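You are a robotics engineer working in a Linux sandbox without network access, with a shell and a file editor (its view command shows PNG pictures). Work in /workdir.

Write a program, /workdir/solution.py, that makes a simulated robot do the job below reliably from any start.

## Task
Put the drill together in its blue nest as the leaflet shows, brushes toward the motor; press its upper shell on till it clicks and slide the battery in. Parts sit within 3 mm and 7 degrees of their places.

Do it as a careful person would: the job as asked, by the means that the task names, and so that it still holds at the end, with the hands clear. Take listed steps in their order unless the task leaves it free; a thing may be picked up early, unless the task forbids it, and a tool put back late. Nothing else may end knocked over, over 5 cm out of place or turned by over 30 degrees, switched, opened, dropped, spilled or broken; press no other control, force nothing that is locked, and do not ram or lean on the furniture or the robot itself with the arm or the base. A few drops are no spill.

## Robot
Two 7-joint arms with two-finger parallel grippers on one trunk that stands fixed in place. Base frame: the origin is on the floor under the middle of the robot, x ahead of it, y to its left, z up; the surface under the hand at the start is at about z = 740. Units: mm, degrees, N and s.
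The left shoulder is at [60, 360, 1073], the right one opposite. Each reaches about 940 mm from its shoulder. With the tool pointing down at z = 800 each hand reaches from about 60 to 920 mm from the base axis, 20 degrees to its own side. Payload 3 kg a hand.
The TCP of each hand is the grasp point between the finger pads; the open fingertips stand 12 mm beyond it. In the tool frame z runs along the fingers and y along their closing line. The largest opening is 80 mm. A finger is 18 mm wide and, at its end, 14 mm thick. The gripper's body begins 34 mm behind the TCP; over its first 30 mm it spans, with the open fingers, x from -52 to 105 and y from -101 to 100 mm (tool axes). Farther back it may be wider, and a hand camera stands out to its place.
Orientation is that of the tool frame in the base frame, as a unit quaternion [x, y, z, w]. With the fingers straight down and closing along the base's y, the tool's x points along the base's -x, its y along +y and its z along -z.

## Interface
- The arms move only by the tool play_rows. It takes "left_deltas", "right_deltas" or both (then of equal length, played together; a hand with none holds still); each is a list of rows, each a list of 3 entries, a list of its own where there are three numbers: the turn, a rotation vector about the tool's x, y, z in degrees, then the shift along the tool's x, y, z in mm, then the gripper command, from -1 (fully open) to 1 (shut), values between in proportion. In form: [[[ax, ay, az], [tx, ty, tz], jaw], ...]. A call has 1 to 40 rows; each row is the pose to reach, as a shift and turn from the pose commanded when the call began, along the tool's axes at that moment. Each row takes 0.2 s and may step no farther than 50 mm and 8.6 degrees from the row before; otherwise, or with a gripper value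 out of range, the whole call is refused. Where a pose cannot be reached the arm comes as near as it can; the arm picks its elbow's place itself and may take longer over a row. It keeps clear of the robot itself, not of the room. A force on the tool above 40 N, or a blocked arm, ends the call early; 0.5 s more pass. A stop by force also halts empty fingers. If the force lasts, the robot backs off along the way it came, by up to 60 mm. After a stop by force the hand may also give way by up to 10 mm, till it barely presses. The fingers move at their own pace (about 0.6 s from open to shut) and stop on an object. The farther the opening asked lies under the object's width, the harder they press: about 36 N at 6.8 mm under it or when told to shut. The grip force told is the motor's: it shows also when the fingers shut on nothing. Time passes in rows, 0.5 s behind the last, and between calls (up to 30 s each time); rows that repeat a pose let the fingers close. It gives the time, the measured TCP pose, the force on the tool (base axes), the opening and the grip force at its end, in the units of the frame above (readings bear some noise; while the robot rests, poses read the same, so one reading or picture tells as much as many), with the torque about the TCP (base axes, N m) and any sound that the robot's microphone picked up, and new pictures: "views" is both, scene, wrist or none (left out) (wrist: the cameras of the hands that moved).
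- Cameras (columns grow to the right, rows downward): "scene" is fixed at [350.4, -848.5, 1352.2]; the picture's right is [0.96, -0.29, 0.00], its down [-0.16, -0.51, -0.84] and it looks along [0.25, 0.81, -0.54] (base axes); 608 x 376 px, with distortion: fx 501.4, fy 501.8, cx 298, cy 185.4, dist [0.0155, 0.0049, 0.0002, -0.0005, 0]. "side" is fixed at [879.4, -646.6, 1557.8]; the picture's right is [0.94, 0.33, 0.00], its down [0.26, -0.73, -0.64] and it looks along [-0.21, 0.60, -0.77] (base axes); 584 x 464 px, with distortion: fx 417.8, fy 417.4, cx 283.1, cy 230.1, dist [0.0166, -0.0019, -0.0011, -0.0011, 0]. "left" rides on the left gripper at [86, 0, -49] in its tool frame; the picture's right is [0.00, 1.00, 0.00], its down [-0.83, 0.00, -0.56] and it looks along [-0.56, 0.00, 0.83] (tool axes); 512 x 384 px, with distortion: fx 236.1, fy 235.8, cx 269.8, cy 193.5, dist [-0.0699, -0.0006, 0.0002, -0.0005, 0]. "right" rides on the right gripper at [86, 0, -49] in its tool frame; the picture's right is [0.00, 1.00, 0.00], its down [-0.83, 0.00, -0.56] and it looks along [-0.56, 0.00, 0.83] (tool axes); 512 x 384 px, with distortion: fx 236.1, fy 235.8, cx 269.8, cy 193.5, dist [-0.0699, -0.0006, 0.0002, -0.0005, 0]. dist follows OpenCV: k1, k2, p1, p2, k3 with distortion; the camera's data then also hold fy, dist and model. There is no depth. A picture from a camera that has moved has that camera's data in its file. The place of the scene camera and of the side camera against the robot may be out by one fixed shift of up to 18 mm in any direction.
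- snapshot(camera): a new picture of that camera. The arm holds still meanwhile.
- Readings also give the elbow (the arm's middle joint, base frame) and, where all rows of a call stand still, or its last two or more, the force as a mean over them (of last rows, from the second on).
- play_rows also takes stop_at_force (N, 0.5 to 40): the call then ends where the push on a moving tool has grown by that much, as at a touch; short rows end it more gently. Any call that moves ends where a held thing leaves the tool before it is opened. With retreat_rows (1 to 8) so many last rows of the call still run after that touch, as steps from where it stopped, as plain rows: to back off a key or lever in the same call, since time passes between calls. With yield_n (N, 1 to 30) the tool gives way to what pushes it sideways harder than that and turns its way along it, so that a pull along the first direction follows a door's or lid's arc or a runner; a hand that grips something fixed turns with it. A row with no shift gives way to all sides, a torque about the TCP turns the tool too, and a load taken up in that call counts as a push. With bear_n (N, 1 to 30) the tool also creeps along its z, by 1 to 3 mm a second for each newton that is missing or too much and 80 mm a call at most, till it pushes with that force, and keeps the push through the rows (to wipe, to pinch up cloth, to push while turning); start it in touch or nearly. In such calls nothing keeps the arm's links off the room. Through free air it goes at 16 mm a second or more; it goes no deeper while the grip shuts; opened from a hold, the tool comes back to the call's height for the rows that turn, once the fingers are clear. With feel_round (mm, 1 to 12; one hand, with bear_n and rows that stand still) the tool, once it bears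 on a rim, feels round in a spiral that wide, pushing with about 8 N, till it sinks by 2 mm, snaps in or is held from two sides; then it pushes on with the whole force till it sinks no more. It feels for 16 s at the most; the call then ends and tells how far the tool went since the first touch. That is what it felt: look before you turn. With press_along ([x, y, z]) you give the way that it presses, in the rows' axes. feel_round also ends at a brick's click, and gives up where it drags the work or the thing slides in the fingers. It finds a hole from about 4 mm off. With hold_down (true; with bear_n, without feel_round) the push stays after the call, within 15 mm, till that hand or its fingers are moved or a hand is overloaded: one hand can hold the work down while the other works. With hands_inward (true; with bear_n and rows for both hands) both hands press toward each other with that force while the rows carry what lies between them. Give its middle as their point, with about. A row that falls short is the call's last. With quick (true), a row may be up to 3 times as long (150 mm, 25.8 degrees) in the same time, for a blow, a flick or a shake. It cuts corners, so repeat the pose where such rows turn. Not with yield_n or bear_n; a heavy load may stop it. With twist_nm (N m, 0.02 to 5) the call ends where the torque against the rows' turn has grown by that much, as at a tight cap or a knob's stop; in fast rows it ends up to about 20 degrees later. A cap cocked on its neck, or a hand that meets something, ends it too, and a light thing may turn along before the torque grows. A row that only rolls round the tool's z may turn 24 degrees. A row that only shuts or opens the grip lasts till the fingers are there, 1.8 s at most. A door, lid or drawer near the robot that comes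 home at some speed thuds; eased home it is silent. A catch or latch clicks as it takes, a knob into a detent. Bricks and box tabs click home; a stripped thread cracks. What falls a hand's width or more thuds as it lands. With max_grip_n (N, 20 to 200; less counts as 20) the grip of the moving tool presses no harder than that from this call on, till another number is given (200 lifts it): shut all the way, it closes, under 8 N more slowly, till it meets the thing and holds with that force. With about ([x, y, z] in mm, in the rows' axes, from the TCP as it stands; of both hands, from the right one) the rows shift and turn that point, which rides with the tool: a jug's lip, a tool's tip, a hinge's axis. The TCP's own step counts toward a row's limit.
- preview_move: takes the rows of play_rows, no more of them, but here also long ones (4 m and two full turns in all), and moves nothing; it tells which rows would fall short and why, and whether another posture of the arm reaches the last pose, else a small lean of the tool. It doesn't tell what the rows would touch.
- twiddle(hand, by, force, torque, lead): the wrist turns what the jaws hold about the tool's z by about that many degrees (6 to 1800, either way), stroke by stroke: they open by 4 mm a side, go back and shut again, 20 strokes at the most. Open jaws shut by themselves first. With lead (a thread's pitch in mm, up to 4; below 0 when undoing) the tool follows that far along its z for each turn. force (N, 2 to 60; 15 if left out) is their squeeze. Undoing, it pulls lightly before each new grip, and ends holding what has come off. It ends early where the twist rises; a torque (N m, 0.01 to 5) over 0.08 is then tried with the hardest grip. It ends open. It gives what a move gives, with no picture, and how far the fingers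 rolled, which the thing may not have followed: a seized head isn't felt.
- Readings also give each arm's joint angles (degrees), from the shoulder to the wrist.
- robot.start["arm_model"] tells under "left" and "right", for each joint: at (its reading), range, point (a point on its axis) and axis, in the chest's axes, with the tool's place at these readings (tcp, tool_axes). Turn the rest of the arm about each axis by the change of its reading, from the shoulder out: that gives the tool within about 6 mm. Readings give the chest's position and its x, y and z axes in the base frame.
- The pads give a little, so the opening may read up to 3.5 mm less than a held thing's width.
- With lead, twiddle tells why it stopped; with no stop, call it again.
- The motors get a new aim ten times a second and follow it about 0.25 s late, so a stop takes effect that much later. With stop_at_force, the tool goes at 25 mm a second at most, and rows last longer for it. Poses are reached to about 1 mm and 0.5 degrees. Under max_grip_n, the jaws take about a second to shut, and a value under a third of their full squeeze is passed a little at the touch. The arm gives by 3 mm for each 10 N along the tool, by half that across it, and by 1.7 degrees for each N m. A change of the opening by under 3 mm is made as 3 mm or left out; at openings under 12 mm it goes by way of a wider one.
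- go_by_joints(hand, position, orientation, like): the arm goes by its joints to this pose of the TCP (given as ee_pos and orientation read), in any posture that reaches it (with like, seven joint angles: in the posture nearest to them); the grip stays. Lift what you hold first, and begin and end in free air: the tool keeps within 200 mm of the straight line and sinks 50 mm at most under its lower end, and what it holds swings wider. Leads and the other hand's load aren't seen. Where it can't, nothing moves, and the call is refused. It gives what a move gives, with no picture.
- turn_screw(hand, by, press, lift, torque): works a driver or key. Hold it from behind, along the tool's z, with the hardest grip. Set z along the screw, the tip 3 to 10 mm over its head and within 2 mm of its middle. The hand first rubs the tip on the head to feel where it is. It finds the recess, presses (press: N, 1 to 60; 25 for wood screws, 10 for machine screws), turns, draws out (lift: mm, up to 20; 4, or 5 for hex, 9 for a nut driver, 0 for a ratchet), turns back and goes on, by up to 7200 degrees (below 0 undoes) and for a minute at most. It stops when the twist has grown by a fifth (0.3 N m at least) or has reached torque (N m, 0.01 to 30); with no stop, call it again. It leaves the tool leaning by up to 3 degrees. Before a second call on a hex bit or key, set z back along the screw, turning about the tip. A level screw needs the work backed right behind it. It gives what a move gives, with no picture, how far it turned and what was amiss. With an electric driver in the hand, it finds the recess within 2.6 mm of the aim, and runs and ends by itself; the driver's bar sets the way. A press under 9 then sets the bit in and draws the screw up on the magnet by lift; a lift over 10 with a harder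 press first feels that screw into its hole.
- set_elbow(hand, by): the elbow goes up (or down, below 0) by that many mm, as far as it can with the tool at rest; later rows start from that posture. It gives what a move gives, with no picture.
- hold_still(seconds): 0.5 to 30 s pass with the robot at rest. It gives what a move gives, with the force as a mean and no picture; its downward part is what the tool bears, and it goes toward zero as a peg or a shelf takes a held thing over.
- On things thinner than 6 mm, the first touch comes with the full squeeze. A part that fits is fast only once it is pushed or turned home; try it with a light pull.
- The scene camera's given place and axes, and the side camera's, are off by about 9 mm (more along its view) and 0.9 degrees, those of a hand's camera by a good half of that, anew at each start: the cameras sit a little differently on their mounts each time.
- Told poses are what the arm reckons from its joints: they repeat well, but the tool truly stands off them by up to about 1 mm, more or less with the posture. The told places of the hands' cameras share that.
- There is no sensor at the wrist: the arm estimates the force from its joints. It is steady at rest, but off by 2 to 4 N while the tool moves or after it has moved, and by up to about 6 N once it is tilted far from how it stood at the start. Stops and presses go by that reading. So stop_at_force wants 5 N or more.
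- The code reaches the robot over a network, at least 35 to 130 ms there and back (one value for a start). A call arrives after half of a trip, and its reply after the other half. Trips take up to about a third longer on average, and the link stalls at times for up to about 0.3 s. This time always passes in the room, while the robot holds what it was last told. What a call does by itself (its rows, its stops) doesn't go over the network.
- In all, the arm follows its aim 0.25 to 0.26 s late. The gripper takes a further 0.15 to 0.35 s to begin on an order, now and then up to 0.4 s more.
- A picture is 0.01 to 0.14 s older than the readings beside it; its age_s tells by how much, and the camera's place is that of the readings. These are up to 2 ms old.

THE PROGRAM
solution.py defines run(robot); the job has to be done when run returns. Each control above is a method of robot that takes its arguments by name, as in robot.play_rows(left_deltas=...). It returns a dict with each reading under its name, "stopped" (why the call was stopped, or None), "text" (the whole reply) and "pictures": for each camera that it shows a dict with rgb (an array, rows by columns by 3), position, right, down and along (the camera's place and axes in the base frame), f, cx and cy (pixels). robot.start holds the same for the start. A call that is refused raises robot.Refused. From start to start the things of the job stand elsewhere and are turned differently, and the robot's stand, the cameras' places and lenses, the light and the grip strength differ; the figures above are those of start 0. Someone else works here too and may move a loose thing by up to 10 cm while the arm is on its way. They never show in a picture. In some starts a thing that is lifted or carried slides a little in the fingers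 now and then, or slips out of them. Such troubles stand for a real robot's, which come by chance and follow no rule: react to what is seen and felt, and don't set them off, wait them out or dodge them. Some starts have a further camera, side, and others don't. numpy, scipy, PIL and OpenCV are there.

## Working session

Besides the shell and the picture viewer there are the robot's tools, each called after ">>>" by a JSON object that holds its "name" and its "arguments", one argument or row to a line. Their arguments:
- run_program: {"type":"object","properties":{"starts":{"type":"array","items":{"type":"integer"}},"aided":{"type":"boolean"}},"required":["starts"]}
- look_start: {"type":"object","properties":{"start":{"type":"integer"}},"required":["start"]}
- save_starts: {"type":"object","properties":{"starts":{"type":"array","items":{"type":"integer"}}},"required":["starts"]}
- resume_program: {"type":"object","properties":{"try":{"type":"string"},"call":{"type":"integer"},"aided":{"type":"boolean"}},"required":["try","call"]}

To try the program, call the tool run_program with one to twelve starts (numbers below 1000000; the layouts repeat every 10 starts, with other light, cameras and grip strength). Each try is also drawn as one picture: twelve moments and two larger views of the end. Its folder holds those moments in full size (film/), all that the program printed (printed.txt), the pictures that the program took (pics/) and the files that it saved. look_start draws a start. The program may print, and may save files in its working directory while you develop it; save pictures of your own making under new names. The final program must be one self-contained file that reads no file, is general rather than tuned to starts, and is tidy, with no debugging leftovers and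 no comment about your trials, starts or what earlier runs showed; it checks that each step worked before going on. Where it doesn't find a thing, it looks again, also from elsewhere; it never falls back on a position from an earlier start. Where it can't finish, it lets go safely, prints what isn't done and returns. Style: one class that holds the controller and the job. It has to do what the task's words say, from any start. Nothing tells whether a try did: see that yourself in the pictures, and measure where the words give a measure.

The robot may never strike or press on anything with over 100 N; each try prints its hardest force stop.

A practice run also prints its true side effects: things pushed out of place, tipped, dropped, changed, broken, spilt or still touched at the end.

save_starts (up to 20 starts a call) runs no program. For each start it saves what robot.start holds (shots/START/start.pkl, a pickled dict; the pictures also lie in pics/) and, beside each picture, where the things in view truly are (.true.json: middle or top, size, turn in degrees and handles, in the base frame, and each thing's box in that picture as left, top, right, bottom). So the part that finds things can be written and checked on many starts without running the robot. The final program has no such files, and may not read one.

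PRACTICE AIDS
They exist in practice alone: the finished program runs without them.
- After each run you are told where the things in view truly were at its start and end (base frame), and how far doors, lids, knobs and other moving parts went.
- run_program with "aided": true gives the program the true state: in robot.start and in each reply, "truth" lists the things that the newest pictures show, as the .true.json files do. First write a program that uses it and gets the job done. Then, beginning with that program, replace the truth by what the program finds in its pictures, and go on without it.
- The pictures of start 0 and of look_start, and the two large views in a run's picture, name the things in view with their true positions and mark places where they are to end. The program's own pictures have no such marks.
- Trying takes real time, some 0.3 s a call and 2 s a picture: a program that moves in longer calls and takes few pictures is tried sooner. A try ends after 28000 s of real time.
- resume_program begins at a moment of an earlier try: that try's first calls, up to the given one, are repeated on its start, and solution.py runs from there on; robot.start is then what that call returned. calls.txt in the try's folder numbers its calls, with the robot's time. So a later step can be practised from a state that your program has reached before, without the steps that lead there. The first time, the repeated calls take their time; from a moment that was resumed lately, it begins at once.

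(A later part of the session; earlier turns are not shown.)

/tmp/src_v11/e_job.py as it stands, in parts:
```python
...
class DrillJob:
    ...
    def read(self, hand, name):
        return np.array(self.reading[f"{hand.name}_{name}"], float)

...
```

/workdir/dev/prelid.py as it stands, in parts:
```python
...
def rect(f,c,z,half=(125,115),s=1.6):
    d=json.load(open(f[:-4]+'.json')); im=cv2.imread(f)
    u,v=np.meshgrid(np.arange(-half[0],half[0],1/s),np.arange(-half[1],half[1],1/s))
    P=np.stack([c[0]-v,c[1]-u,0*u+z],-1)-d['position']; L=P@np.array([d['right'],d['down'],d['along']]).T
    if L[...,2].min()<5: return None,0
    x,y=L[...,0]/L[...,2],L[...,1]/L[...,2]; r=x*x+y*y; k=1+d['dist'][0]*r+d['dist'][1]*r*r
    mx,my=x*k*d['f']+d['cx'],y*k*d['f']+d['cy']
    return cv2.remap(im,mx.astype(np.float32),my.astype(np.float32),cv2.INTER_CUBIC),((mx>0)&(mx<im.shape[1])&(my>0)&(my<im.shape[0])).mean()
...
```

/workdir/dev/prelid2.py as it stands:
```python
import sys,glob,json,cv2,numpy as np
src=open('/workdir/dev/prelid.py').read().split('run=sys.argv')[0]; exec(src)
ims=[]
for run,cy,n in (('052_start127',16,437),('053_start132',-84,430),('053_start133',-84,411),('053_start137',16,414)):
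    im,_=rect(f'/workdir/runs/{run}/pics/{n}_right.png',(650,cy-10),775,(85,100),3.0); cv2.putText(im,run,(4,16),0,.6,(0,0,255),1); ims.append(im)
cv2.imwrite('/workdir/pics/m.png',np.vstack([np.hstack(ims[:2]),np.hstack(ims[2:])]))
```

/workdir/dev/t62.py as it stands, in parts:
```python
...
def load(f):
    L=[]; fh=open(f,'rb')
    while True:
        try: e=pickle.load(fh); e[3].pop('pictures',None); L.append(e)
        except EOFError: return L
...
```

```bash
cd /workdir; sed -n 470,940p src/e_job.py
```

```text
            if found and self.in_work_place(middle(found)):
                best = max(best, found, key=merit)
            if merit(best) > 0.38:
                break
        if best.pose is None:
            raise RuntimeError(f"the {part.kind.name} is not to be found")
        part.pose, part.lost, part.home = best.pose, False, self.fits(part, best.pose)

    def recognise(self, part, views):
        """Fit a part near its believed pose, trying the quarter turns in which it may look alike."""
        scene, alike = self.around(part), part.shape.radius < 20 and is_upright(part.pose)
        shares = [unhidden(part, view.pose[:3, 3], scene) for view in views]
        atlas = [evidence(view, scene[1:]) for view, share in zip(views, shares) if share >= 0.7 * max(shares)]
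        turns = yawed(part.pose[:3, :3], range(0, part.kind.symmetry if alike else 1, 90))
        found = [polish(part.shape, atlas, middle(part), turn, scene, 3, 9) for turn in turns]
        best = max(filter(None, found), key=lambda item: item.score, default=None)
        newest = best and scores(atlas[-1], part.shape, middle(best)[None], best.pose[None, :3, :3]).item()
        trace("recognise", part, found, newest, shares)  # dev
        if not best or best.score < 0.17 - 0.01 * part.tries or newest < 0.03:
            part.lost = True
            raise RuntimeError(f"the {part.kind.name} is not where it was")
        if part.kind.symmetry < 90 and alike:
            best.pose = centred(part.shape, middle(best), part.pose[:3, :3])
        turned = angle_between(part.pose, best.pose) > 20
        part.pose = best.pose
        if turned:
            part.lost = len(part.failed) > 1
            raise RuntimeError(f"the {part.kind.name} stands otherwise than it seemed")

    def review(self, place):
        """Check the loose parts that may have been moved to a place, and find those anew that are gone."""
        for part in self.parts:
            if not part.home and not part.lost and length(middle(part) - place) < part.shape.radius + 150:
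                self.attempt(self.recognise, part, self.close_views(part, middle(part)))
                if part.lost:
                    self.attempt(self.relocate, part)

    def measure_shell(self, views):
        """Follow the shell, which has some play in its nest."""
        top, seat = (self.lid, self.lid.seat) if self.lid.home else (self.shell, np.eye(4))
        before = self.shell.pose  # dev
        refine(top, views, self.around(top), (1, 1, 0.7, 0.15, 0.15, 0.4))
        frame = top.pose @ inverse(seat)
        self.shell.pose = pose(frame[:3, 3], heading(frame))
        trace("fit", "shell", top, views, 0, self, six(inverse(before) @ self.shell.pose))  # dev
        for part in self.parts:
            if part.home:
                part.pose = self.shell.pose @ part.seat

    def fits(self, part, frame):
        """Whether a pose is that of a part in its place."""
        seat, centre = self.shell.pose @ part.seat, part.shape.middle
        turn = min(angle_between(seat, frame @ pose(yaw=spin)) for spin in range(0, 360, part.kind.symmetry))
        return length(apply(frame, centre) - apply(seat, centre)) < 2.8 and turn < (13 if part.kind.sags else 8)

    def is_seated(self, part, views):
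        """Whether views show a part at its place in the shell."""
        part.pose = self.shell.pose @ part.seat
        seen = thing(part.shape, part.pose)
        support = refine(seen, views, self.around(part), np.r_[2, 2, 2, 4 - 3.9 * np.array(part.kind.axis or [0] * 3)])
        trace("fit", "seated " + part.kind.name, seen, views, support, self, six(inverse(part.pose) @ seen.pose))  # dev
        return support > 0.3 and self.fits(part, seen.pose)

    def verify(self, hand, part, views):
        """Make sure that a part is in its place, with a closer look if the views leave a doubt."""
        part.home = self.is_seated(part, views)
        if not part.home:
            views = self.look_round(hand, middle(part), 100)
            self.measure_shell(views)
            part.home = self.is_seated(part, views)
        if not part.home:
            part.lost = True
            raise RuntimeError(f"the {part.kind.name} does not sit in its place")

    # ------------------------------------------------------------ planning

    def grips(self, part, tilt=0, sink=0):
        """Ways to hold an upright part: the tool's pose in the part's frame, the width and a weight against it."""
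        rise = tip_depth(tilt) - TIP - sink
        grips = [Record(tool=tool_pose([x, y, z + rise, direction + flip, tilt, 0]), width=width, weight=weight)
                 for (x, y, z, direction, width, weight), flip in product(part.kind.grips, (-90, 90))]
        return [grip for grip in grips if not sink or np.ptp(between_fingers(part.shape, grip.tool)) < grip.width + 2.5]

    def access(self, hand, part, tool, width):
        """The cost of a tool pose at a part, infinite where it can't be taken, and the opening to use."""
        slack = min(self.slack(hand, tool), self.slack(hand, self.at_cruise(tool)))
        failures = sum(name == hand.name and length(six(inverse(other) @ tool)) < 10 for name, other in part.failed)
        for play in (13, 9, 6) if slack > 0 and failures < 4 else ():
            room = self.room(tool, width + play, part, 3) if width + play <= 80 else 0
            if room > 1:
                astray = abs(apply(tool, self.palm.corners)[:, 1] - self.shell.pose[1, 3]).max() - FIELD[1]
                return (13 - play + 2 * (3 - room) + max(0, 34 - slack) / 4 + max(0, astray) / 8 + 6 * failures,
                        width + play)
        return np.inf, None

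    def direct_plans(self, part, frame):
        """The ways to take a part from an upright pose straight to its seat, the best first."""
        plans, entry = [], self.shell.pose @ part.seat @ part.kind.entry
        for hand, grip in product(self.hands, self.grips(part)):
            cost, release = self.access(hand, part, entry @ grip.tool, grip.width)
            for spin in range(0, 360, part.kind.symmetry) if release else ():
                start = frame @ pose(yaw=spin)
                price, gap = self.access(hand, part, start @ grip.tool, grip.width)
                if gap:
                    plans.append(Record(cost=cost + price + 6 * grip.weight + (hand.side > 0), part=part, hand=hand,
                                        start=start, reach=grip.tool, gap=gap, grip=grip, goal=entry,
                                        release=release, final=True, base=None))
        return sorted(plans, key=lambda plan: plan.cost)

    def leaning_takes(self, part, frame):
        """Takes of an upright part, from plain to awkward; it lines up with the fingers as they close."""
        for askew in ([(0, 0)], [(0, s * 18) for s in SIDES], [(s * 12, 0) for s in SIDES],
                      [(0, s * 33) for s in SIDES],
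                      [*product((-20, 20), (-22, 0, 22)), *product((-16, -8, 0, 8, 16), (-42, -33, 33, 42))]):
            yield [Record(cost=abs(tilt) / 4 + 2 * grip.weight - sink * abs(tilt) / 25, start=frame @ pose(yaw=spin),
                          reach=pivot(grip.tool[:3, 3], yaw=twist) @ grip.tool @ pivot((0, 0, 5), roll=roll),
                          grip=grip, down=-UP)
                   for tilt, sink in product((0, 12, -12, 24, -22, 35, 44, 50), (0, 5))
                   for grip in self.grips(part, tilt, sink)
                   for (roll, twist), spin in product(askew, range(0, 180, max(part.kind.symmetry, 30)))]

    def loose_grips(self, part, frame):
        """Ways to hold a part in any attitude from above, the fingers closing along one of its axes."""
        body, now = part.shape, -frame[2, :3]
        for across in np.r_[np.eye(3), -np.eye(3)][np.tile(abs(now) < 0.72, 2)]:
            down, base = unit(now - across * (across @ now)), pose()
            base[:3, :3] = np.c_[np.cross(across, down), across, down]
            (left, _, top), (right, _, foot) = np.sort(body.corners @ base[:3, :3], 0)[[0, -1]]
            depth = foot - top
            for tilt, shift, bite in product((0, 12, -12, 24, -24, 35, 44, -44), (0, -0.5, 0.5, -1, 1),
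                                             {min(bite, depth - 1.8) for bite in (3.5, 7, 12, 0.7 * depth)}):
                tool = base @ pose(((left + right) / 2 + shift * max((right - left) / 2 - 6, 4.5), 0,
                                    top + bite - tip_depth(tilt)), tilt=tilt)
                low, high = between_fingers(body, tool)
                tool = tool @ pose((0, (low + high) / 2, 0))
                firm = np.ptp(between_fingers(body, tool, TIP - 2)) > max(5, high - low - 1.5)
                if firm and distance(thing(self.palm, tool), [thing(body, pose())], 3) > 2:
                    yield Record(tool=tool, width=high - low, weight=abs(shift) + 20 / bite + abs(tilt) / 20)

    def tipping_takes(self, part, frame):
        """Takes of a fallen part: to stand it up, else to lay it aside, else to tip it off its head."""
        def takes(downs, askew):
            for grip, down, (level, twist) in product(grips, downs, askew):
                slant, slope = (np.degrees(np.arccos(np.clip(cosine, -1, 1)))
                                for cosine in (grip.tool[:3, 2] @ down, frame[2, :3] @ grip.tool[:3, 1]))
                if slant < (80 if askew == [(0, 0)] else 50) and abs(grip.tool[:3, 1] @ down) < 0.35:
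                    reach = grip.tool @ pivot((0, 0, 5), roll=level * (90 - slope)) @ pose(yaw=twist)
                    yield Record(cost=2 * grip.weight + slant / 10, start=frame, grip=grip, reach=reach, down=down)

        grips = list(self.loose_grips(part, frame))
        yield takes(part.kind.downs[:1], [(0, 0)])
        for askew in ([(0, 0)], [(1, 0)], [(1, -18), (1, 18)], [(1, -35), (1, 35)]):
            yield takes(part.kind.downs[1:5], askew)
        if is_head_down(frame):
            yield takes([unit(UP + side * way) for way in np.eye(3)[:2] for side in SIDES], [(0, 0)])

    def free_spots(self, part):
        """Places with room about them to set a part down, the handiest first."""
        handy = np.array([520, 0, TABLE])
        spots = grid(handy, (100, 260), 20)
        room = self.elbow_room(spots, part, part.shape.radius + 35) - part.shape.radius
        order = np.argsort(length(spots - handy) - 8 * room)
        return list(spots[order[room[order] > 5][:8]])

    def stands(self, part):
        """Flat tops of loose parts, high enough for the hand to lie over while it sets a small part down."""
        return [(apply(base.pose, spot), base)
                for base, spot in ((self.lid, (16, 0, 24)), (self.lid, (15, -60, 24)), (self.battery, (0, -17.5, 48)))
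                if part.shape.radius < 35 and not base.lost and is_upright(base.pose)]

    def landings(self, part, take, spots):
        """Poses, with their stands, in which a take may set a part down with the hand clear of the table."""
        turn = levelling(take.start[:3, :3] @ take.down) @ take.start[:3, :3]
        droop = (apply(take.grip.tool, self.palm.corners) @ take.down).max() - (part.shape.corners @ take.down).max()
        return ((standing(part.shape, spot, pose(yaw=yaw)[:3, :3] @ turn), base)
                for spot, base in spots if spot[2] - droop > TABLE + 6 for yaw in (0, 45, -45, 90, -90, 135, -135, 180))

    def relay_plans(self, part, frame, batches=None, deadline=None):
        """Ways to bring a part from a pose to one from which the work can go on, as far as found in good time."""
        def serves(plan, goal):
            if process_time() > deadline or self.access(plan.hand, part, goal @ plan.grip.tool, plan.grip.width)[0] > 8:
                return False
            if is_upright(goal):
                return any(onward.cost < 25 for onward in self.direct_plans(part, goal))
            if is_head_down(goal):
                return bottom(thing(part.shape, goal)) < TABLE + 1
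            return any(self.relay_plans(part, goal, 1, deadline))

        fallen, deadline = frame[2, 2] < 0.8, deadline or process_time() + PLANNING_SECONDS
        spots = [(spot, None) for spot in self.free_spots(part)]
        spots = spots[:4] + self.stands(part) if fallen else spots
        for takes in islice(chain(() if fallen else self.leaning_takes(part, frame), self.tipping_takes(part, frame)),
                            batches):
            plans = []
            for take, hand in product([take for take in takes if any(self.landings(part, take, spots))], self.hands):
                wide = max(take.grip.width, 2 * max(np.abs(between_fingers(part.shape, take.reach))))
                cost, gap = self.access(hand, part, take.start @ take.reach, wide)
                if gap:
                    plans.append(Record(**dict(vars(take), cost=take.cost + cost), part=part, hand=hand, gap=gap,
                                        final=False))
            for plan in sorted(plans, key=lambda plan: plan.cost)[:60 if fallen else 5]:
                yield from islice((Record(**vars(plan), goal=goal, base=base)
                                   for goal, base in self.landings(part, plan, spots) if serves(plan, goal)), 3)

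    def in_reach(self, plan):
        """Whether the robot says that the arm can follow a plan."""
        hand, take, put = plan.hand, plan.start @ plan.reach, plan.goal @ plan.grip.tool
        self.prepare(hand)
        way = [hand.aim, self.at_cruise(take), take, self.at_cruise(take), self.at_cruise(put), put]
        reply = self.robot.preview_move(**self.rows(hand, self.path(hand, way, 250, 30)[:40]))
        if "short" in reply["text"]: trace("note", "preview", hand.name, self.stance(hand, take), self.stance(hand, put), reply["text"][:200])  # dev
        return "fall short" not in reply["text"]

    def choose_plan(self, part):
        """The next move toward seating a part, which may be to clear a neighbour from it or from its seat."""
        seated = thing(part.shape, self.shell.pose @ part.seat @ part.kind.entry)
        direct = self.direct_plans(part, part.pose)[:4] if part.pose[2, 2] > 0.8 else []
        blocked = not self.direct_plans(part, seated.pose)
        own, crowded = ([], seated) if blocked else ([direct, islice(self.relay_plans(part, part.pose), 24)], part)
        near = [other for other in self.parts if other is not part and not other.home and not other.lost
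                and summit(other) > bottom(crowded) + 3 and distance(crowded, [other], 60) < 60]
        near.sort(key=lambda other: distance(crowded, [other], 60))
        aside = (plan for other in near for plan in islice(self.relay_plans(other, other.pose), 24)
                 if distance(crowded, [thing(other.shape, plan.goal)], 60) >= 60)
        doubtful = None
        for plan in chain(*(own if is_upright(part.pose) else own[::-1]), aside):
            if self.in_reach(plan):
                return plan
            doubtful = doubtful or plan
        if not doubtful:
            part.lost = True
            raise RuntimeError(f"there is no way to {'seat' if blocked else 'take'} the {part.kind.name}")
        return doubtful

    # ------------------------------------------------------------ handling

    def pick(self, plan):
        part, hand = plan.part, plan.hand
        part.pose, hand.gap = plan.start, plan.gap
        views = [self.overlook(hand, part.pose @ plan.reach, middle(part))]
        self.recognise(part, views)
        tool = part.pose @ plan.reach
        views.append(self.move(hand, self.at_cruise(tool), raised(tool, summit(part) + 22 - tool[2, 3]), look=True))
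        self.recognise(part, views)
        self.descend(hand, part.pose @ plan.reach, look=True)
        views.append(self.view(hand))
        self.recognise(part, views)
        up, axis = abs(part.pose[2, :3]), np.array(part.kind.axis or (0, 0, 0))
        refine(part, views, self.around(part), np.r_[2 - 1.3 * up, 0.1 + 4 * up * (1 - axis)])
        trace("fit", "before grip", part, views[1:], 0, self, six(inverse(self.tool(hand)) @ part.pose @ plan.reach))  # dev
        place = (part.pose @ plan.reach)[:3, 3]
        self.settle(hand, np.zeros(3), place, 1.2)
        self.set_gap(hand, 0)
        part.width = self.read(hand, "finger_gap")
        if not plan.grip.width - 4 < part.width < (plan.grip.width + 2 if plan.final else plan.gap - 2):
            part.lost = True
            self.set_gap(hand, plan.gap)
            raise RuntimeError(f"the fingers did not close on the {part.kind.name}")
        part.hold = pose(apply(inverse(self.tool(hand)), place) * (1, 0, 1)) @ inverse(plan.grip.tool)
        hand.load = part
        self.move(hand, raised(hand.aim, 15), step=5)

    def inspect_hold(self, hand, view):
        """See where the held part sits between the pads, and whether it has slid down."""
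        part = hand.load
        part.pose, drops = view.tool @ part.hold, np.arange(-1, 8, 0.5)
        match = scores(evidence(view), part.shape, middle(part) - np.outer(drops, (0, 0, 1)),
                       part.pose[None, :3, :3]).ravel()
        slid = match.max() > match[drops < 1.5].max() + 0.06
        seen = thing(part.shape, raised(part.pose, -drops[match.argmax()] * slid))
        refine(seen, [view], self.around(part), np.r_[0.5 * abs(part.hold[1, :3]) + (0, 0, 2), 0.3, 0.3, 0.5])
        shift = six(inverse(view.tool) @ seen.pose @ inverse(part.hold))
        trace("fit", "in hand" + " SLID" * int(slid), seen, [view], 0, self, shift)  # dev
        part.hold = pose((0, 0.6 * shift[1], shift[2] * slid)) @ part.hold
        view.near.append(thing(part.shape, view.tool @ part.hold))

    def let_go(self, hand, gap, way=UP):
        """Take back the push along a way, open the fingers and rise; returns the view from before rising."""
        self.play(hand, [pose(way * ((self.tool(hand) - hand.aim)[:3, 3] @ way)) @ hand.aim])
        part, hand.load = hand.load, None
        part.pose = self.tool(hand) @ part.hold
        self.set_gap(hand, max(gap, 13), look=True)
        view = self.view(hand)
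        self.move(hand, raised(hand.aim, 28), step=7)
        return view

    def set_down(self, hand, goal):
        part, tool = hand.load, goal @ inverse(hand.load.hold)
        self.travel(hand, self.at_cruise(tool))
        self.descend(hand, raised(tool, 10))
        self.feel(hand, raised(tool, -3), 1.2, 6)
        self.let_go(hand, part.width + 7)
        part.pose = goal

    def push_in(self, hand, goal):
        """Push the held part along its last straight stretch; tells whether it got to the goal."""
        part = hand.load
        way = goal[:3, :3] @ -unit(part.kind.back)

        def rest():
            return (goal[:3, 3] - apply(self.tool(hand), part.hold[:3, 3])) @ way

        self.move(hand, goal @ pose(part.kind.back) @ inverse(part.hold))
        self.settle(hand, part.hold[:3, 3], goal[:3, 3], 0.4, way)
        trace("note", "over", six(inverse(goal) @ self.tool(hand) @ part.hold))  # dev
        beyond = 5 if part is self.battery else 1.5 * (part.kind.entry[2, 3] == 0)
        self.feel(hand, pose(way * (rest() + beyond)) @ hand.aim, 1.2, 9)
        trace("note", "down", part.kind.name, six(inverse(goal) @ self.tool(hand) @ part.hold))  # dev
        if part is self.battery and rest() < 20:
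            self.feel(hand, pose(way * (rest() + 7)) @ hand.aim, 1.2, 20)
            trace("note", "slid", six(inverse(goal) @ self.tool(hand) @ part.hold))  # dev
        if rest() < (1 if part is self.battery else 5):
            return True
        self.move(hand, pose(way * (rest() - length(part.kind.back))) @ hand.aim, step=5)
        return False

    def inspect_site(self, plan):
        """Views of a part's place, taken with the empty hand; what the upper shell is to cover is checked."""
        if plan.part is self.lid or plan.part is self.battery:
            views = self.look_round(plan.hand, middle(self.shell), 115)
        else:
            views = [self.overlook(plan.hand, plan.goal @ plan.grip.tool, plan.goal[:3, 3])]
        self.measure_shell(views)
        for inner in self.parts[:-2] if plan.part is self.lid else []:
            self.verify(plan.hand, inner, views)
        return views

    def seat(self, plan, views):
        """Bring the held part to its place, trying a little aside where it catches, and let go of it."""
        part, hand = plan.part, plan.hand

        def entry():
            return self.shell.pose @ part.seat @ part.kind.entry

        def hover():
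            return raised(entry() @ pose(part.kind.back) @ inverse(part.hold), 3)

        views.append(self.travel(hand, self.at_cruise(hover()), look=True))
        self.inspect_hold(hand, views[-1])
        for sidestep in SIDESTEPS:
            views.append(self.move(hand, hover(), step=20, look=True))
            self.inspect_hold(hand, views[-1])
            self.measure_shell(views)
            if self.push_in(hand, entry() @ pose(1.1 * np.insert(sidestep, abs(part.kind.back).argmax(), 0))):
                break
            views = []
        else:
            raise RuntimeError(f"the {part.kind.name} does not go in")
        if part is self.lid:
            self.feel(hand, raised(hand.aim, -16), 0.8, 28)
        views = [self.let_go(hand, plan.release, entry()[:3, :3] @ unit(part.kind.back))]
        self.verify(hand, part, views + [self.overlook(hand, hand.aim, middle(part))])

    def press_lid(self):
        """Press on the upper shell with shut fingers till its catch is heard."""
        hand = self.hands[0]
        for point in ((10, -35), (0, 0), (19, -85)):
            if not self.latched:
                tool = self.lid.pose @ tool_pose([*point, 24 + TIP + 6, 90, 0, 0])
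                hand.gap = 0.0
                self.travel(hand, tool)
                self.feel(hand, raised(tool, -20), 0.8, 32)
                self.move(hand, raised(tool, 20))
        if not self.latched:
            raise RuntimeError("the upper shell does not click")

    def right_up(self, part):
        """Jolts leave a part that sags leaning out of the wall: tip it back with the back of a finger."""
        frame = self.shell.pose @ part.seat
        starts = [frame @ tool_pose([3, part.shape.high[1] + 19, 14 + TIP, flip, 0, 0]) for flip in (0, 180)]
        hand, start = max(product(self.hands, starts), key=lambda pair: self.slack(*pair))
        hand.gap = 0.0
        self.measure_shell([self.travel(hand, raised(start, 20), look=True)])
        start = self.shell.pose @ part.seat @ inverse(frame) @ start
        self.settle(hand, np.zeros(3), raised(start, 20)[:3, 3], 0.6)
        if self.feel(hand, raised(hand.aim, start[2, 3] - self.tool(hand)[2, 3]), 2):
            start = hand.aim
            self.feel(hand, pose(-11 * frame[:3, 1]) @ start, 0.5, 7)
            trace("note", "righted", six(inverse(frame) @ self.tool(hand)))  # dev
            self.move(hand, start)
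        self.move(hand, raised(hand.aim, 25), step=7)

    # ------------------------------------------------------------ the steps

    def advance(self, part):
        """Make one move toward seating a part."""
        bump, self.bump = self.bump, None
        if bump is not None:
            self.review(bump)
        if part.lost:
            self.relocate(part)
        if part.home:
            return
        for base in (self.lid, self.battery):
            if base.lost and not is_upright(part.pose):
                self.relocate(base)
        plan = self.choose_plan(part)
        trace("plan", plan, self)  # dev
        hand, plain = plan.hand, is_upright(plan.start)
        if plan.base:
            self.recognise(plan.base, self.look_round(hand, middle(plan.base), 130, 2))
        try:
            if plan.final:
                views = self.inspect_site(plan)
                self.pick(plan)
                self.seat(plan, views)
            else:
                self.pick(plan)
                self.set_down(hand, plan.goal)
                plan.part.lost = not plain
        except (RuntimeError, self.robot.Refused):
            plan.part.failed.append((hand.name, plan.start @ plan.reach))
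            if hand.load:
                self.put_back(hand, plan.start @ plan.reach @ hand.load.hold if not plan.final else plan.start)
            raise

    def put_back(self, hand, frame):
        """Set the held part down where it came from or, failing that, gently on what is beneath it."""
        try:
            self.set_down(hand, frame)
        except (RuntimeError, self.robot.Refused):
            if hand.load:
                hand.load.lost = True
                self.feel(hand, raised(hand.aim, TABLE + TIP - hand.aim[2, 3]), 3, 6)
                self.let_go(hand, hand.load.width + 10)

    def attempt(self, step, *arguments):
        """Take a step; tells whether it went without a setback."""
        try:
            step(*arguments)
        except (RuntimeError, self.robot.Refused) as trouble:
            print(f"Setback: {trouble}.")
            return False
        return True

    def assemble(self):
        if not any(self.attempt(self.survey) for _ in range(2)):
            return
        while part := next((part for part in self.parts if not part.home), None):
            if not part.tries: trace("checkpoint", self)  # dev
            part.tries += 1
            if part.tries > 14:
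                return
            self.attempt(self.advance, part)
            if self.lid.home and not any(self.attempt(self.press_lid) for _ in range(2)):
                return
        trace("checkpoint", self)  # dev
        for part in reversed(self.parts):
            if part.kind.sags:
                self.attempt(self.right_up, part)
        self.attempt(self.press_lid)

    def run(self):
        self.assemble()
        trace("checkpoint", self)  # dev
        for hand in self.hands:
            any(self.attempt(self.park, hand) for _ in range(2))
        undone = [f"the {part.kind.name} is not in its place" for part in self.parts if not part.home]
        undone += ["the upper shell has not clicked"] * (self.lid.home and not self.latched)
        print("Not done: " + "; ".join(undone) + "." if undone else "The drill is together.")


def run(robot):
    DrillJob(robot).run()
```

```bash
cd /workdir; for r in 056_start138 056_start140; do echo $r; python3 - <<EOF
import glob,json
fs=sorted(glob.glob('/workdir/runs/$r/pics/*_right.json'))
for f in fs[-22:]:
    d=json.load(open(f)); print(f.split('/')[-1],[round(x) for x in d['position']])
EOF
done; cat dev/prelid.py
```

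```text
056_start138
347_right.json [582, -67, 904]
348_right.json [654, -186, 903]
349_right.json [715, -47, 904]
350_right.json [618, -361, 883]
351_right.json [640, -417, 834]
352_right.json [640, -416, 804]
355_right.json [623, -387, 884]
357_right.json [608, -136, 936]
359_right.json [482, -278, 936]
360_right.json [650, -305, 936]
363_right.json [583, -66, 904]
364_right.json [713, -125, 904]
365_right.json [680, 21, 904]
368_right.json [601, -312, 884]
369_right.json [585, -275, 834]
370_right.json [586, -275, 804]
374_right.json [700, -89, 883]
375_right.json [700, -89, 850]
380_right.json [700, -89, 832]
383_right.json [661, -96, 888]
408_right.json [484, -173, 855]
415_right.json [571, -55, 854]
056_start140
316_right.json [534, -117, 833]
318_right.json [594, -107, 883]
320_right.json [616, -103, 883]
321_right.json [517, 271, 883]
322_right.json [568, 302, 842]
323_right.json [568, 302, 828]
326_right.json [557, -112, 883]
328_right.json [557, -113, 865]
332_right.json [556, -112, 842]
334_right.json [615, -102, 883]
337_right.json [600, -6, 904]
338_right.json [652, -138, 904]
339_right.json [744, -15, 903]
342_right.json [715, -336, 884]
343_right.json [713, -296, 835]
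344_right.json [713, -296, 804]
348_right.json [700, -88, 883]
349_right.json [700, -88, 850]
358_right.json [700, -87, 834]
360_right.json [660, -94, 887]
386_right.json [486, -176, 854]
394_right.json [572, -55, 854]
# sheet of the last views of the open shell, and of the closed one, straightened to the shell's plane
import sys,glob,json,cv2,numpy as np
def rect(f,c,z,half=(125,115),s=1.6):
    d=json.load(open(f[:-4]+'.json')); im=cv2.imread(f)
    u,v=np.meshgrid(np.arange(-half[0],half[0],1/s),np.arange(-half[1],half[1],1/s))
    P=np.stack([c[0]-v,c[1]-u,0*u+z],-1)-d['position']; L=P@np.array([d['right'],d['down'],d['along']]).T
    if L[...,2].min()<5: return None,0
    x,y=L[...,0]/L[...,2],L[...,1]/L[...,2]; r=x*x+y*y; k=1+d['dist'][0]*r+d['dist'][1]*r*r
    mx,my=x*k*d['f']+d['cx'],y*k*d['f']+d['cy']
    return cv2.remap(im,mx.astype(np.float32),my.astype(np.float32),cv2.INTER_CUBIC),((mx>0)&(mx<im.shape[1])&(my>0)&(my<im.shape[0])).mean()
run=sys.argv[1]; fs=sorted(glob.glob(f'/workdir/runs/{run}/pics/*.png'))
a,b=int(sys.argv[2]),int(sys.argv[3]); ims=[]
for f in fs[a:b]:
    im=cv2.resize(cv2.imread(f),(320,240)); cv2.putText(im,f[-14:],(2,12),0,.4,(0,0,255),1); ims.append(im)
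ims+=[ims[0]*0]*(-len(ims)%4); cv2.imwrite('/workdir/pics/m.png',np.vstack([np.hstack(ims[i:i+4]) for i in range(0,len(ims),4)]))
```

```bash
cd /workdir; cat > dev/prelid3.py <<'EOF'
import sys,glob,json,cv2,numpy as np
src=open('/workdir/dev/prelid.py').read().split('run=sys.argv')[0]; exec(src)
ims=[]
for run,cy,n in (('056_start138',-84,363),('056_start138',-84,365),('056_start140',-84,338),('056_start140',-84,339)):
    im,_=rect(f'/workdir/runs/{run}/pics/{n}_right.png',(650,cy-10),775,(85,100),3.0); cv2.putText(im,run+' '+str(n),(4,16),0,.6,(0,0,255),1); ims.append(im)
cv2.imwrite('/workdir/pics/m.png',np.vstack([np.hstack(ims[:2]),np.hstack(ims[2:])]))
EOF
python3 dev/prelid3.py
```

```text
(no output)
```

View /workdir/pics/m.png

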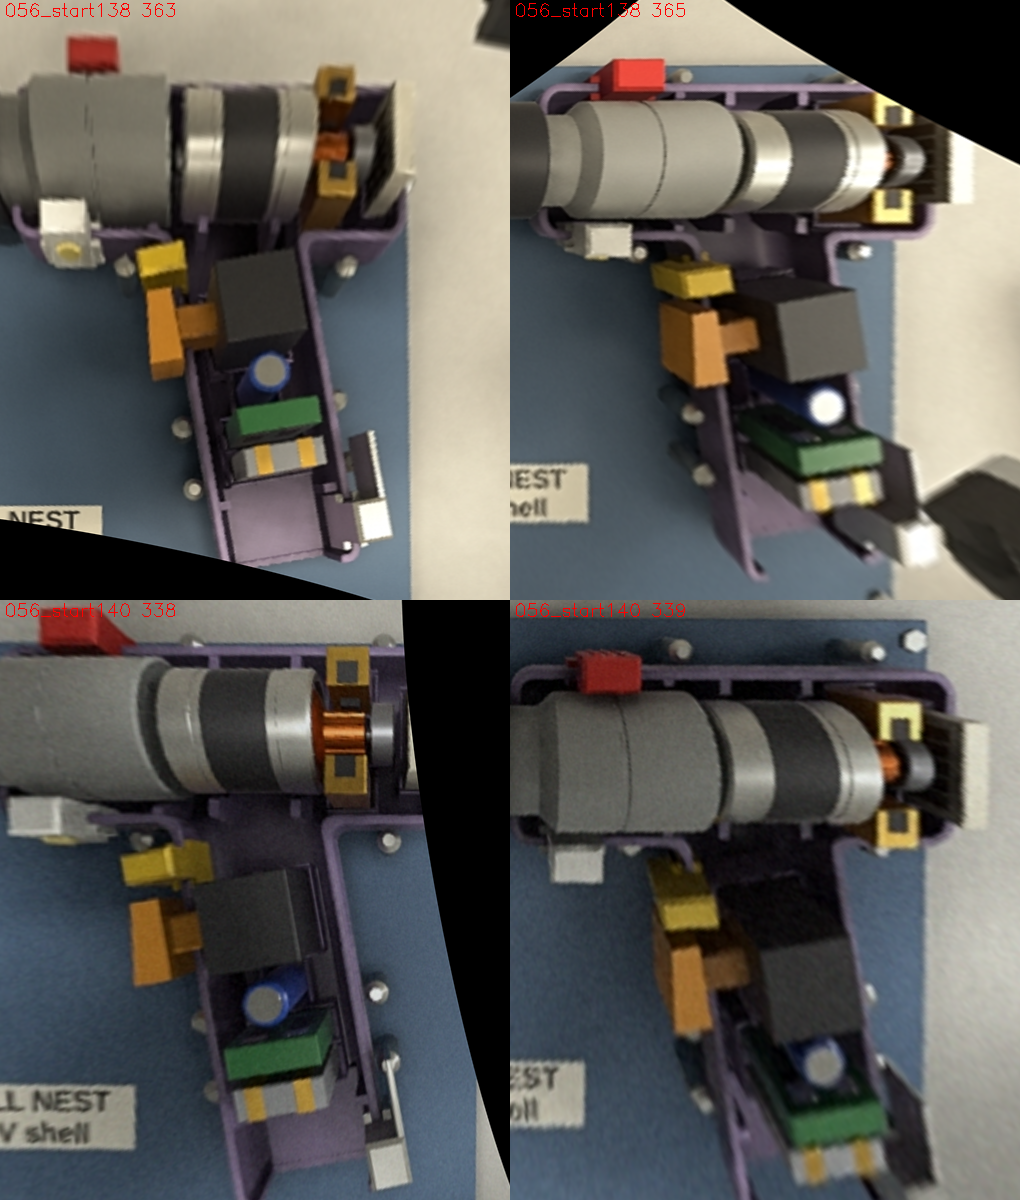

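```bash
cd /workdir; python3 - <<'EOF'
import pickle
s=pickle.load(open('shots/145/start.pkl','rb'))
print(s['chest position'], s['chest axes'])
s=s['arm_model']
import pprint; pprint.pprint(s['left'])
EOF
cat runs/057_start145/printed.txt; cat dev/rv.py; sed -n 116,191p src/b_models.py
```

```text
[-0.0, 0.0, 1073.1] [[1.0, 0.0004, 0.0], [-0.0004, 1.0, 0.0], [0.0, 0.0, 1.0]]
{'at': [7.29, 0.54, 4.86, 128.37, -0.09, 51.17, 12.16],
 'axis': [[0.0, 0.0, -1.0],
          [0.1268, 0.9919, 0.0],
          [-0.0094, 0.0012, -1.0],
          [0.2104, 0.9776, -0.0008],
          [-0.7606, 0.1642, 0.6281],
          [0.2113, 0.9774, 0.0004],
          [0.0013, -0.0007, 1.0]],
 'point': [[60.0, 360.0, 0.0],
           [60.0, 360.0, 0.0],
           [63.0, 359.6, 316.0],
           [143.6, 342.3, 315.2],
           [486.4, 268.4, 138.2],
           [486.4, 268.4, 138.2],
           [572.3, 249.9, 31.1]],
 'range': [[-164.0, 164.0],
           [-99.0, 99.0],
           [-164.0, 164.0],
           [6.0, 174.0],
           [-164.0, 164.0],
           [-33.0, 179.0],
           [-209.0, 119.0]],
 'slides': [False, False, False, False, False, False, False],
 'tcp': [572.1, 249.9, -68.9],
 'tool_axes': [[-1.0, 0.0007, 0.0013],
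               [0.0007, 1.0, 0.0007],
               [-0.0013, 0.0007, -1.0]]}
Setback: the work light is not where it was.
Setback: there is no way to take the work light.
Setback: there is no way to take the work light.
Setback: there is no way to take the work light.
Setback: there is no way to take the work light.
Setback: there is no way to take the work light.
Setback: there is no way to take the work light.
Setback: there is no way to take the work light.
Setback: there is no way to take the work light.
Setback: there is no way to take the work light.
Setback: there is no way to take the work light.
Setback: there is no way to take the work light.
Setback: there is no way to take the work light.
Setback: there is no way to take the work light.
Not done: the work light is not in its place; the speed slide is not in its place; the belt clip is not in its place; the motor is not in its place; the gear unit is not in its place; the terminal block is not in its place; the control board is not in its place; the capacitor is not in its place; the trigger switch is not in its place; the upper shell is not in its place; the battery is not in its place.
# views of a logged run, with the state's calibration
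import sys,pickle,glob,time; sys.path.insert(0,'/workdir/dev')
for f in sorted(glob.glob('/workdir/src/[a-e]_*.py')): exec(open(f).read())
exec(open('/workdir/dev/wrap.py').read())
import log
np.set_printoptions(suppress=True,linewidth=170,precision=2)
def sheet(ims,n,name='m'):
    ims=list(ims)+[ims[0]*0]*(-len(ims)%n); cv2.imwrite(f'/workdir/pics/{name}.png',np.vstack([np.hstack(ims[i:i+n]) for i in range(0,len(ims),n)]))
def reply(L,n):
    r=dict([e for e in L if e[0]==n][0][3]); r['pictures']={h:log.pic(r,h) for h in r['pictures']}; return r
def job_at(run,n,L=None):
    L=L or log.load(run); fs=[f for f in sorted(glob.glob(f'/workdir/runs/{run}/state_*.pkl')) if int(f[-7:-4])<=n]
    job=DrillJob.__new__(DrillJob); job.__dict__.update(pickle.load(open(fs[-1],'rb'))[1]); job.L=L
    for it,(k,s) in zip(job.parts,[(k,s) for k in kinds() for s in k.seats]): it.kind,it.shape,it.seat=k,k.shape,s
    for it in [job.table, job.shell, job.plate] + job.cards: it.lost = False
    return job
def view_at(job,n):
    job.reading=reply(job.L,n); h=[h for h in job.hands if h.name in job.reading['pictures']][0]; return job.view(h)
def crop(v,c,half,its=(),scene=(),n=400,gain=1.0,text=''):
    d=unit(c-v.pose[:3,3]); r=unit(np.cross(v.pose[:3,1],d)); dn=np.cross(d,r); g=np.mgrid[-1:1:n*1j,-1:1:n*1j]*half
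    im=cv2.remap(np.clip(v.image[:,:,::-1]*150*gain,0,255).astype(np.uint8),project(v,c+g[1][...,None]*r+g[0][...,None]*dn).astype(np.float32),None,cv2.INTER_CUBIC)
    for it in its:
        q=outline(it,v.pose[:3,3],list(its)+list(scene)+v.near).points-v.pose[:3,3]; q=q/(q@d)[:,None]*length(c-v.pose[:3,3])
        for a,b in zip(q@r,q@dn): cv2.circle(im,(int((a/half+1)*(n-1)*2),int((b/half+1)*(n-1)*2)),3,(0,255,0),-1,cv2.LINE_AA,2)
    cv2.putText(im,str(text),(2,12),0,.45,(0,0,255),1); return im
def kind(name, solids, seats, grips, symmetry=360, axis=None, topples=True, flip=None, mark=None,
         sags=False, entry=0.0, back=None):
    """A sort of part. A grip is (x, y, z of the TCP, closing direction, width, weight against it).

    It looks the same after a turn by symmetry about its z, and after any turn about its axis.
    It has the same shape when turned over about flip; then a mark may tell its top.
    One that doesn't topple in a fall may still come to lean. One that sags leans out of its place.
    The hand brings it from back, if given, else from above, to entry over its seat.
    """
    body = shape(solids)
    if body.radius > 40:
        body = shape(solids, 3)
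    ways = np.array([(1, 0, 0), (0, 1, 0), (-1, 0, 0), (0, -1, 0), (0, 0, 1)], float)
    others = [toppled(body, way) for way in ways] if topples else [unit(way - 2 * UP) for way in ways[:4]]
    back = back or (0, 0, max(RIM + 5 - seats[0][2, 3] - entry, 14))
    return Record(name=name, shape=body, seats=seats, grips=grips, symmetry=symmetry, axis=axis, flip=flip,
                  mark=mark, sags=sags, downs=[-UP] + others, entry=pose((0, 0, entry)), back=np.array(back, float))


def kinds():
    """The parts in the leaflet's order; seats are poses in the shell's frame."""
    upright = pose(tilt=-90)
    return [
        kind("brush holder",
             [block("brass", 6, 5.5, (0, 24), 0.6, 1), block("black", 2.8, (0, 7.7), (8.3, 15.9)),
              block("black", 2.9, (-0.9, 5.1), (20, 24.1))],
             [pose((40.9, 15.5 * s, 18), 90 + 90 * s) for s in SIDES],
             [(0, 0, 26, 0, 12, 0), (0, 0, 28.5, 90, 11, 3)], flip=(0, 1, 0), mark=dark_square),
        kind("dust filter",
             [block("cream", 3.5, 15, (0, 26), 0.8, 1)]
             + [block("brown", 3.55, (y - 1.85, y + 1.85), (4.2, 21.8)) for y in range(-10, 11, 5)],
             [pose((61.8, 0, 17))], [(0, 0, 27, 90, 30, 0), (0, 0, 29.5, 0, 7, 2)], 180, flip=(0, 1, 0)),
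        kind("reversing lever", wall_part("yellow", 4.45, 11.3),
             [HANDLE @ pose((-23.5, -37.4, 19.2), 90)],
             [(0, 3.5, 23.8, 0, 9, 0), (0, 3.5, 23.8, 90, 15.6, 1)], sags=True),
        kind("work light",
             wall_part("white", 7.5, 6.4) + [drum("lens", pose((0, 0, 12), 90), (5, 4.5), (6.9, 4.5))],
             [pose((-51, -26.5, 19.2), 180)], [(0, 1, 23.8, 90, 11, 0), (0, 1, 23.8, 0, 15, 1)]),
        kind("speed slide",
             wall_part("red", 8.5, 6.4) + [block("red", (x - 0.5, x + 0.5), (5, 7), (6, 18)) for x in (-4, 0, 4)],
             [pose((-41, 26.5, 19.2))], [(0, 1, 23.8, 90, 11, 0), (0, 1, 23.8, 0, 17, 1)]),
        kind("belt clip", wall_part("steel", 7, 7.4) + [block("steel", (-29.8, 6.8), (5.6, 7.5), (7.2, 19.6))],
             [HANDLE @ pose((23.5, -135.4, 19.2), -90)],
             [(0, 1.5, 23.8, 90, 12, 0), (0, -4.5, 23.8, 0, 14, 3)], sags=True),
        kind("motor", motor(), [pose((11, 0, 11.9))], [(0, 0, 27, 90, 36, 0), (10, 0, 21, 0, 67.5, 3)],
             axis=(1, 0, 0), topples=False, entry=3.7),
        kind("gear unit", gear_unit(), [pose((-75.3, 0, 9.3))],
             [(-10, 0, 23.2, 90, 40, 0), (-35, 0, 23.2, 90, 37.4, 3)], axis=(1, 0, 0), topples=False),
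        kind("terminal block",
             [block("grey", 13, 4.5, (0, 30), 1, 1)]
             + [block("gold", (4.55 * s, 9.45 * s), 4.6, (12.2, 30.05)) for s in SIDES],
             [HANDLE @ pose((0, -109.85, 14.4))], [(0, 0, 30, 90, 9, 0), (0, 0, 30, 0, 26, 1)], 180),
        kind("control board",
             [block("green", 13, 4.2, (0, 32), 0.7, 1)]
             + [block(material, (2.65 * s, 9.35 * s), 4.35, z) for s in SIDES
                for material, z in (("black", (13, 24.6)), ("steel", (24.6, 29.3)))],
             [HANDLE @ pose((0, -97.15, 14))], [(0, 3.5, 30.5, 0, 26, 0), (0, 0, 30.5, 90, 8.6, 1)], 180),
        kind("capacitor",
             [drum("blue", upright, (0, 6.45), (29.4, 6.45), (30, 5.85)),
              drum("steel", upright, (28, 5.15), (30.1, 5.15))],
             [HANDLE @ pose((0, -81.9, 14.4))], [(0, 1.5, 30.3, 0, 13, 0)], 15, axis=(0, 0, 1),
             flip=(0, 1, 0), mark=metal_cap),
        kind("trigger switch",
             [block("black", 12.95, 12.95, (0, 32), 0.6, 1.2), block("orange", (-28, -12), 5.55, (10.7, 21.5)),
              block("orange", (-36.9, -27), 12.9, (8.1, 24.9))],
             [HANDLE @ pose((0, -58.4, 14))], [(0, 0, 37.6, 0, 26, 1), (0, 0, 30.5, 90, 26, 0)], flip=(1, 0, 0)),
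        kind("upper shell", upper_shell(), [pose((0, 0, RIM))],
             [(*apply(HANDLE, (0, -85, 14.5)), 10, 50, 0), (-36, 0, 14.5, 90, 56, 3)], topples=False),
        kind("battery",
             [block("orange", 24.8, (-35.1, 0), (0, 48), 5, 5, 5.1), block("black", 16.9, (-2, 31.5), (9.2, 39.1)),
              block("black", 16.8, (-27.5, -7.9), (45, 48.1))]
             + [block("gold", (3.85 * s, 10.1 * s), (18.4, 27.7), (35, 39.2)) for s in SIDES],
             [HANDLE @ pose((0, -151.5, 6))], [(0, -17.5, 32, 0, 50, 0)], entry=0.6, back=(0, -35, 0)),
    ]
```

```bash
cd /workdir; sed -n 125,175p runs/057_start145/calls.txt | cut -c1-200; ls runs/057_start145 runs/057_start145/pics | tail -60
```

```text
125 310.3 s play_rows
126 311.1 s play_rows
127 311.8 s play_rows
128 315.2 s play_rows
129 316.0 s play_rows
130 317.9 s play_rows
131 319.5 s play_rows
132 321.1 s play_rows
133 324.1 s play_rows
134 326.4 s go_by_joints
135 326.5 s preview_move
136 331.1 s play_rows
137 332.7 s play_rows
138 334.4 s play_rows
139 340.0 s play_rows
140 344.2 s play_rows
141 349.2 s play_rows
142 359.1 s play_rows
143 362.5 s play_rows
144 363.3 s play_rows
145 365.2 s play_rows
146 366.1 s play_rows
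147 367.4 s play_rows
148 368.2 s play_rows
149 370.2 s play_rows
150 374.4 s play_rows
151 380.6 s play_rows
152 384.8 s play_rows
153 390.4 s play_rows
154 403.1 s play_rows
155 410.9 s play_rows
156 414.6 s play_rows
157 420.2 s play_rows
158 435.1 s play_rows
159 443.0 s play_rows
160 446.6 s play_rows
161 452.2 s play_rows
162 465.8 s play_rows
163 473.7 s play_rows
164 477.3 s play_rows
165 482.9 s play_rows
166 495.8 s play_rows
167 503.6 s play_rows
168 507.3 s play_rows
169 512.9 s play_rows
170 525.7 s play_rows
171 533.5 s play_rows
172 537.1 s play_rows
173 542.8 s play_rows
174 555.3 s play_rows
175 563.1 s play_rows
204_left.json
204_left.png
205_left.json
205_left.png
206_left.json
206_left.png
209_left.json
209_left.png
210_left.json
210_left.png
211_left.json
211_left.png
214_left.json
214_left.png
215_left.json
215_left.png
216_left.json
216_left.png
219_left.json
219_left.png
220_left.json
220_left.png
221_left.json
221_left.png
223_left.json
223_left.png
225_left.json
225_left.png
226_left.json
226_left.png
228_left.json
228_left.png
229_left.json
229_left.png
230_left.json
230_left.png
233_left.json
233_left.png
234_left.json
234_left.png
235_left.json
235_left.png
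238_left.json
238_left.png
239_left.json
239_left.png
240_left.json
240_left.png
242_left.json
242_left.png
243_left.json
243_left.png
245_left.json
245_left.png
247_left.json
247_left.png
248_left.json
248_left.png
249_left.json
249_left.png
```

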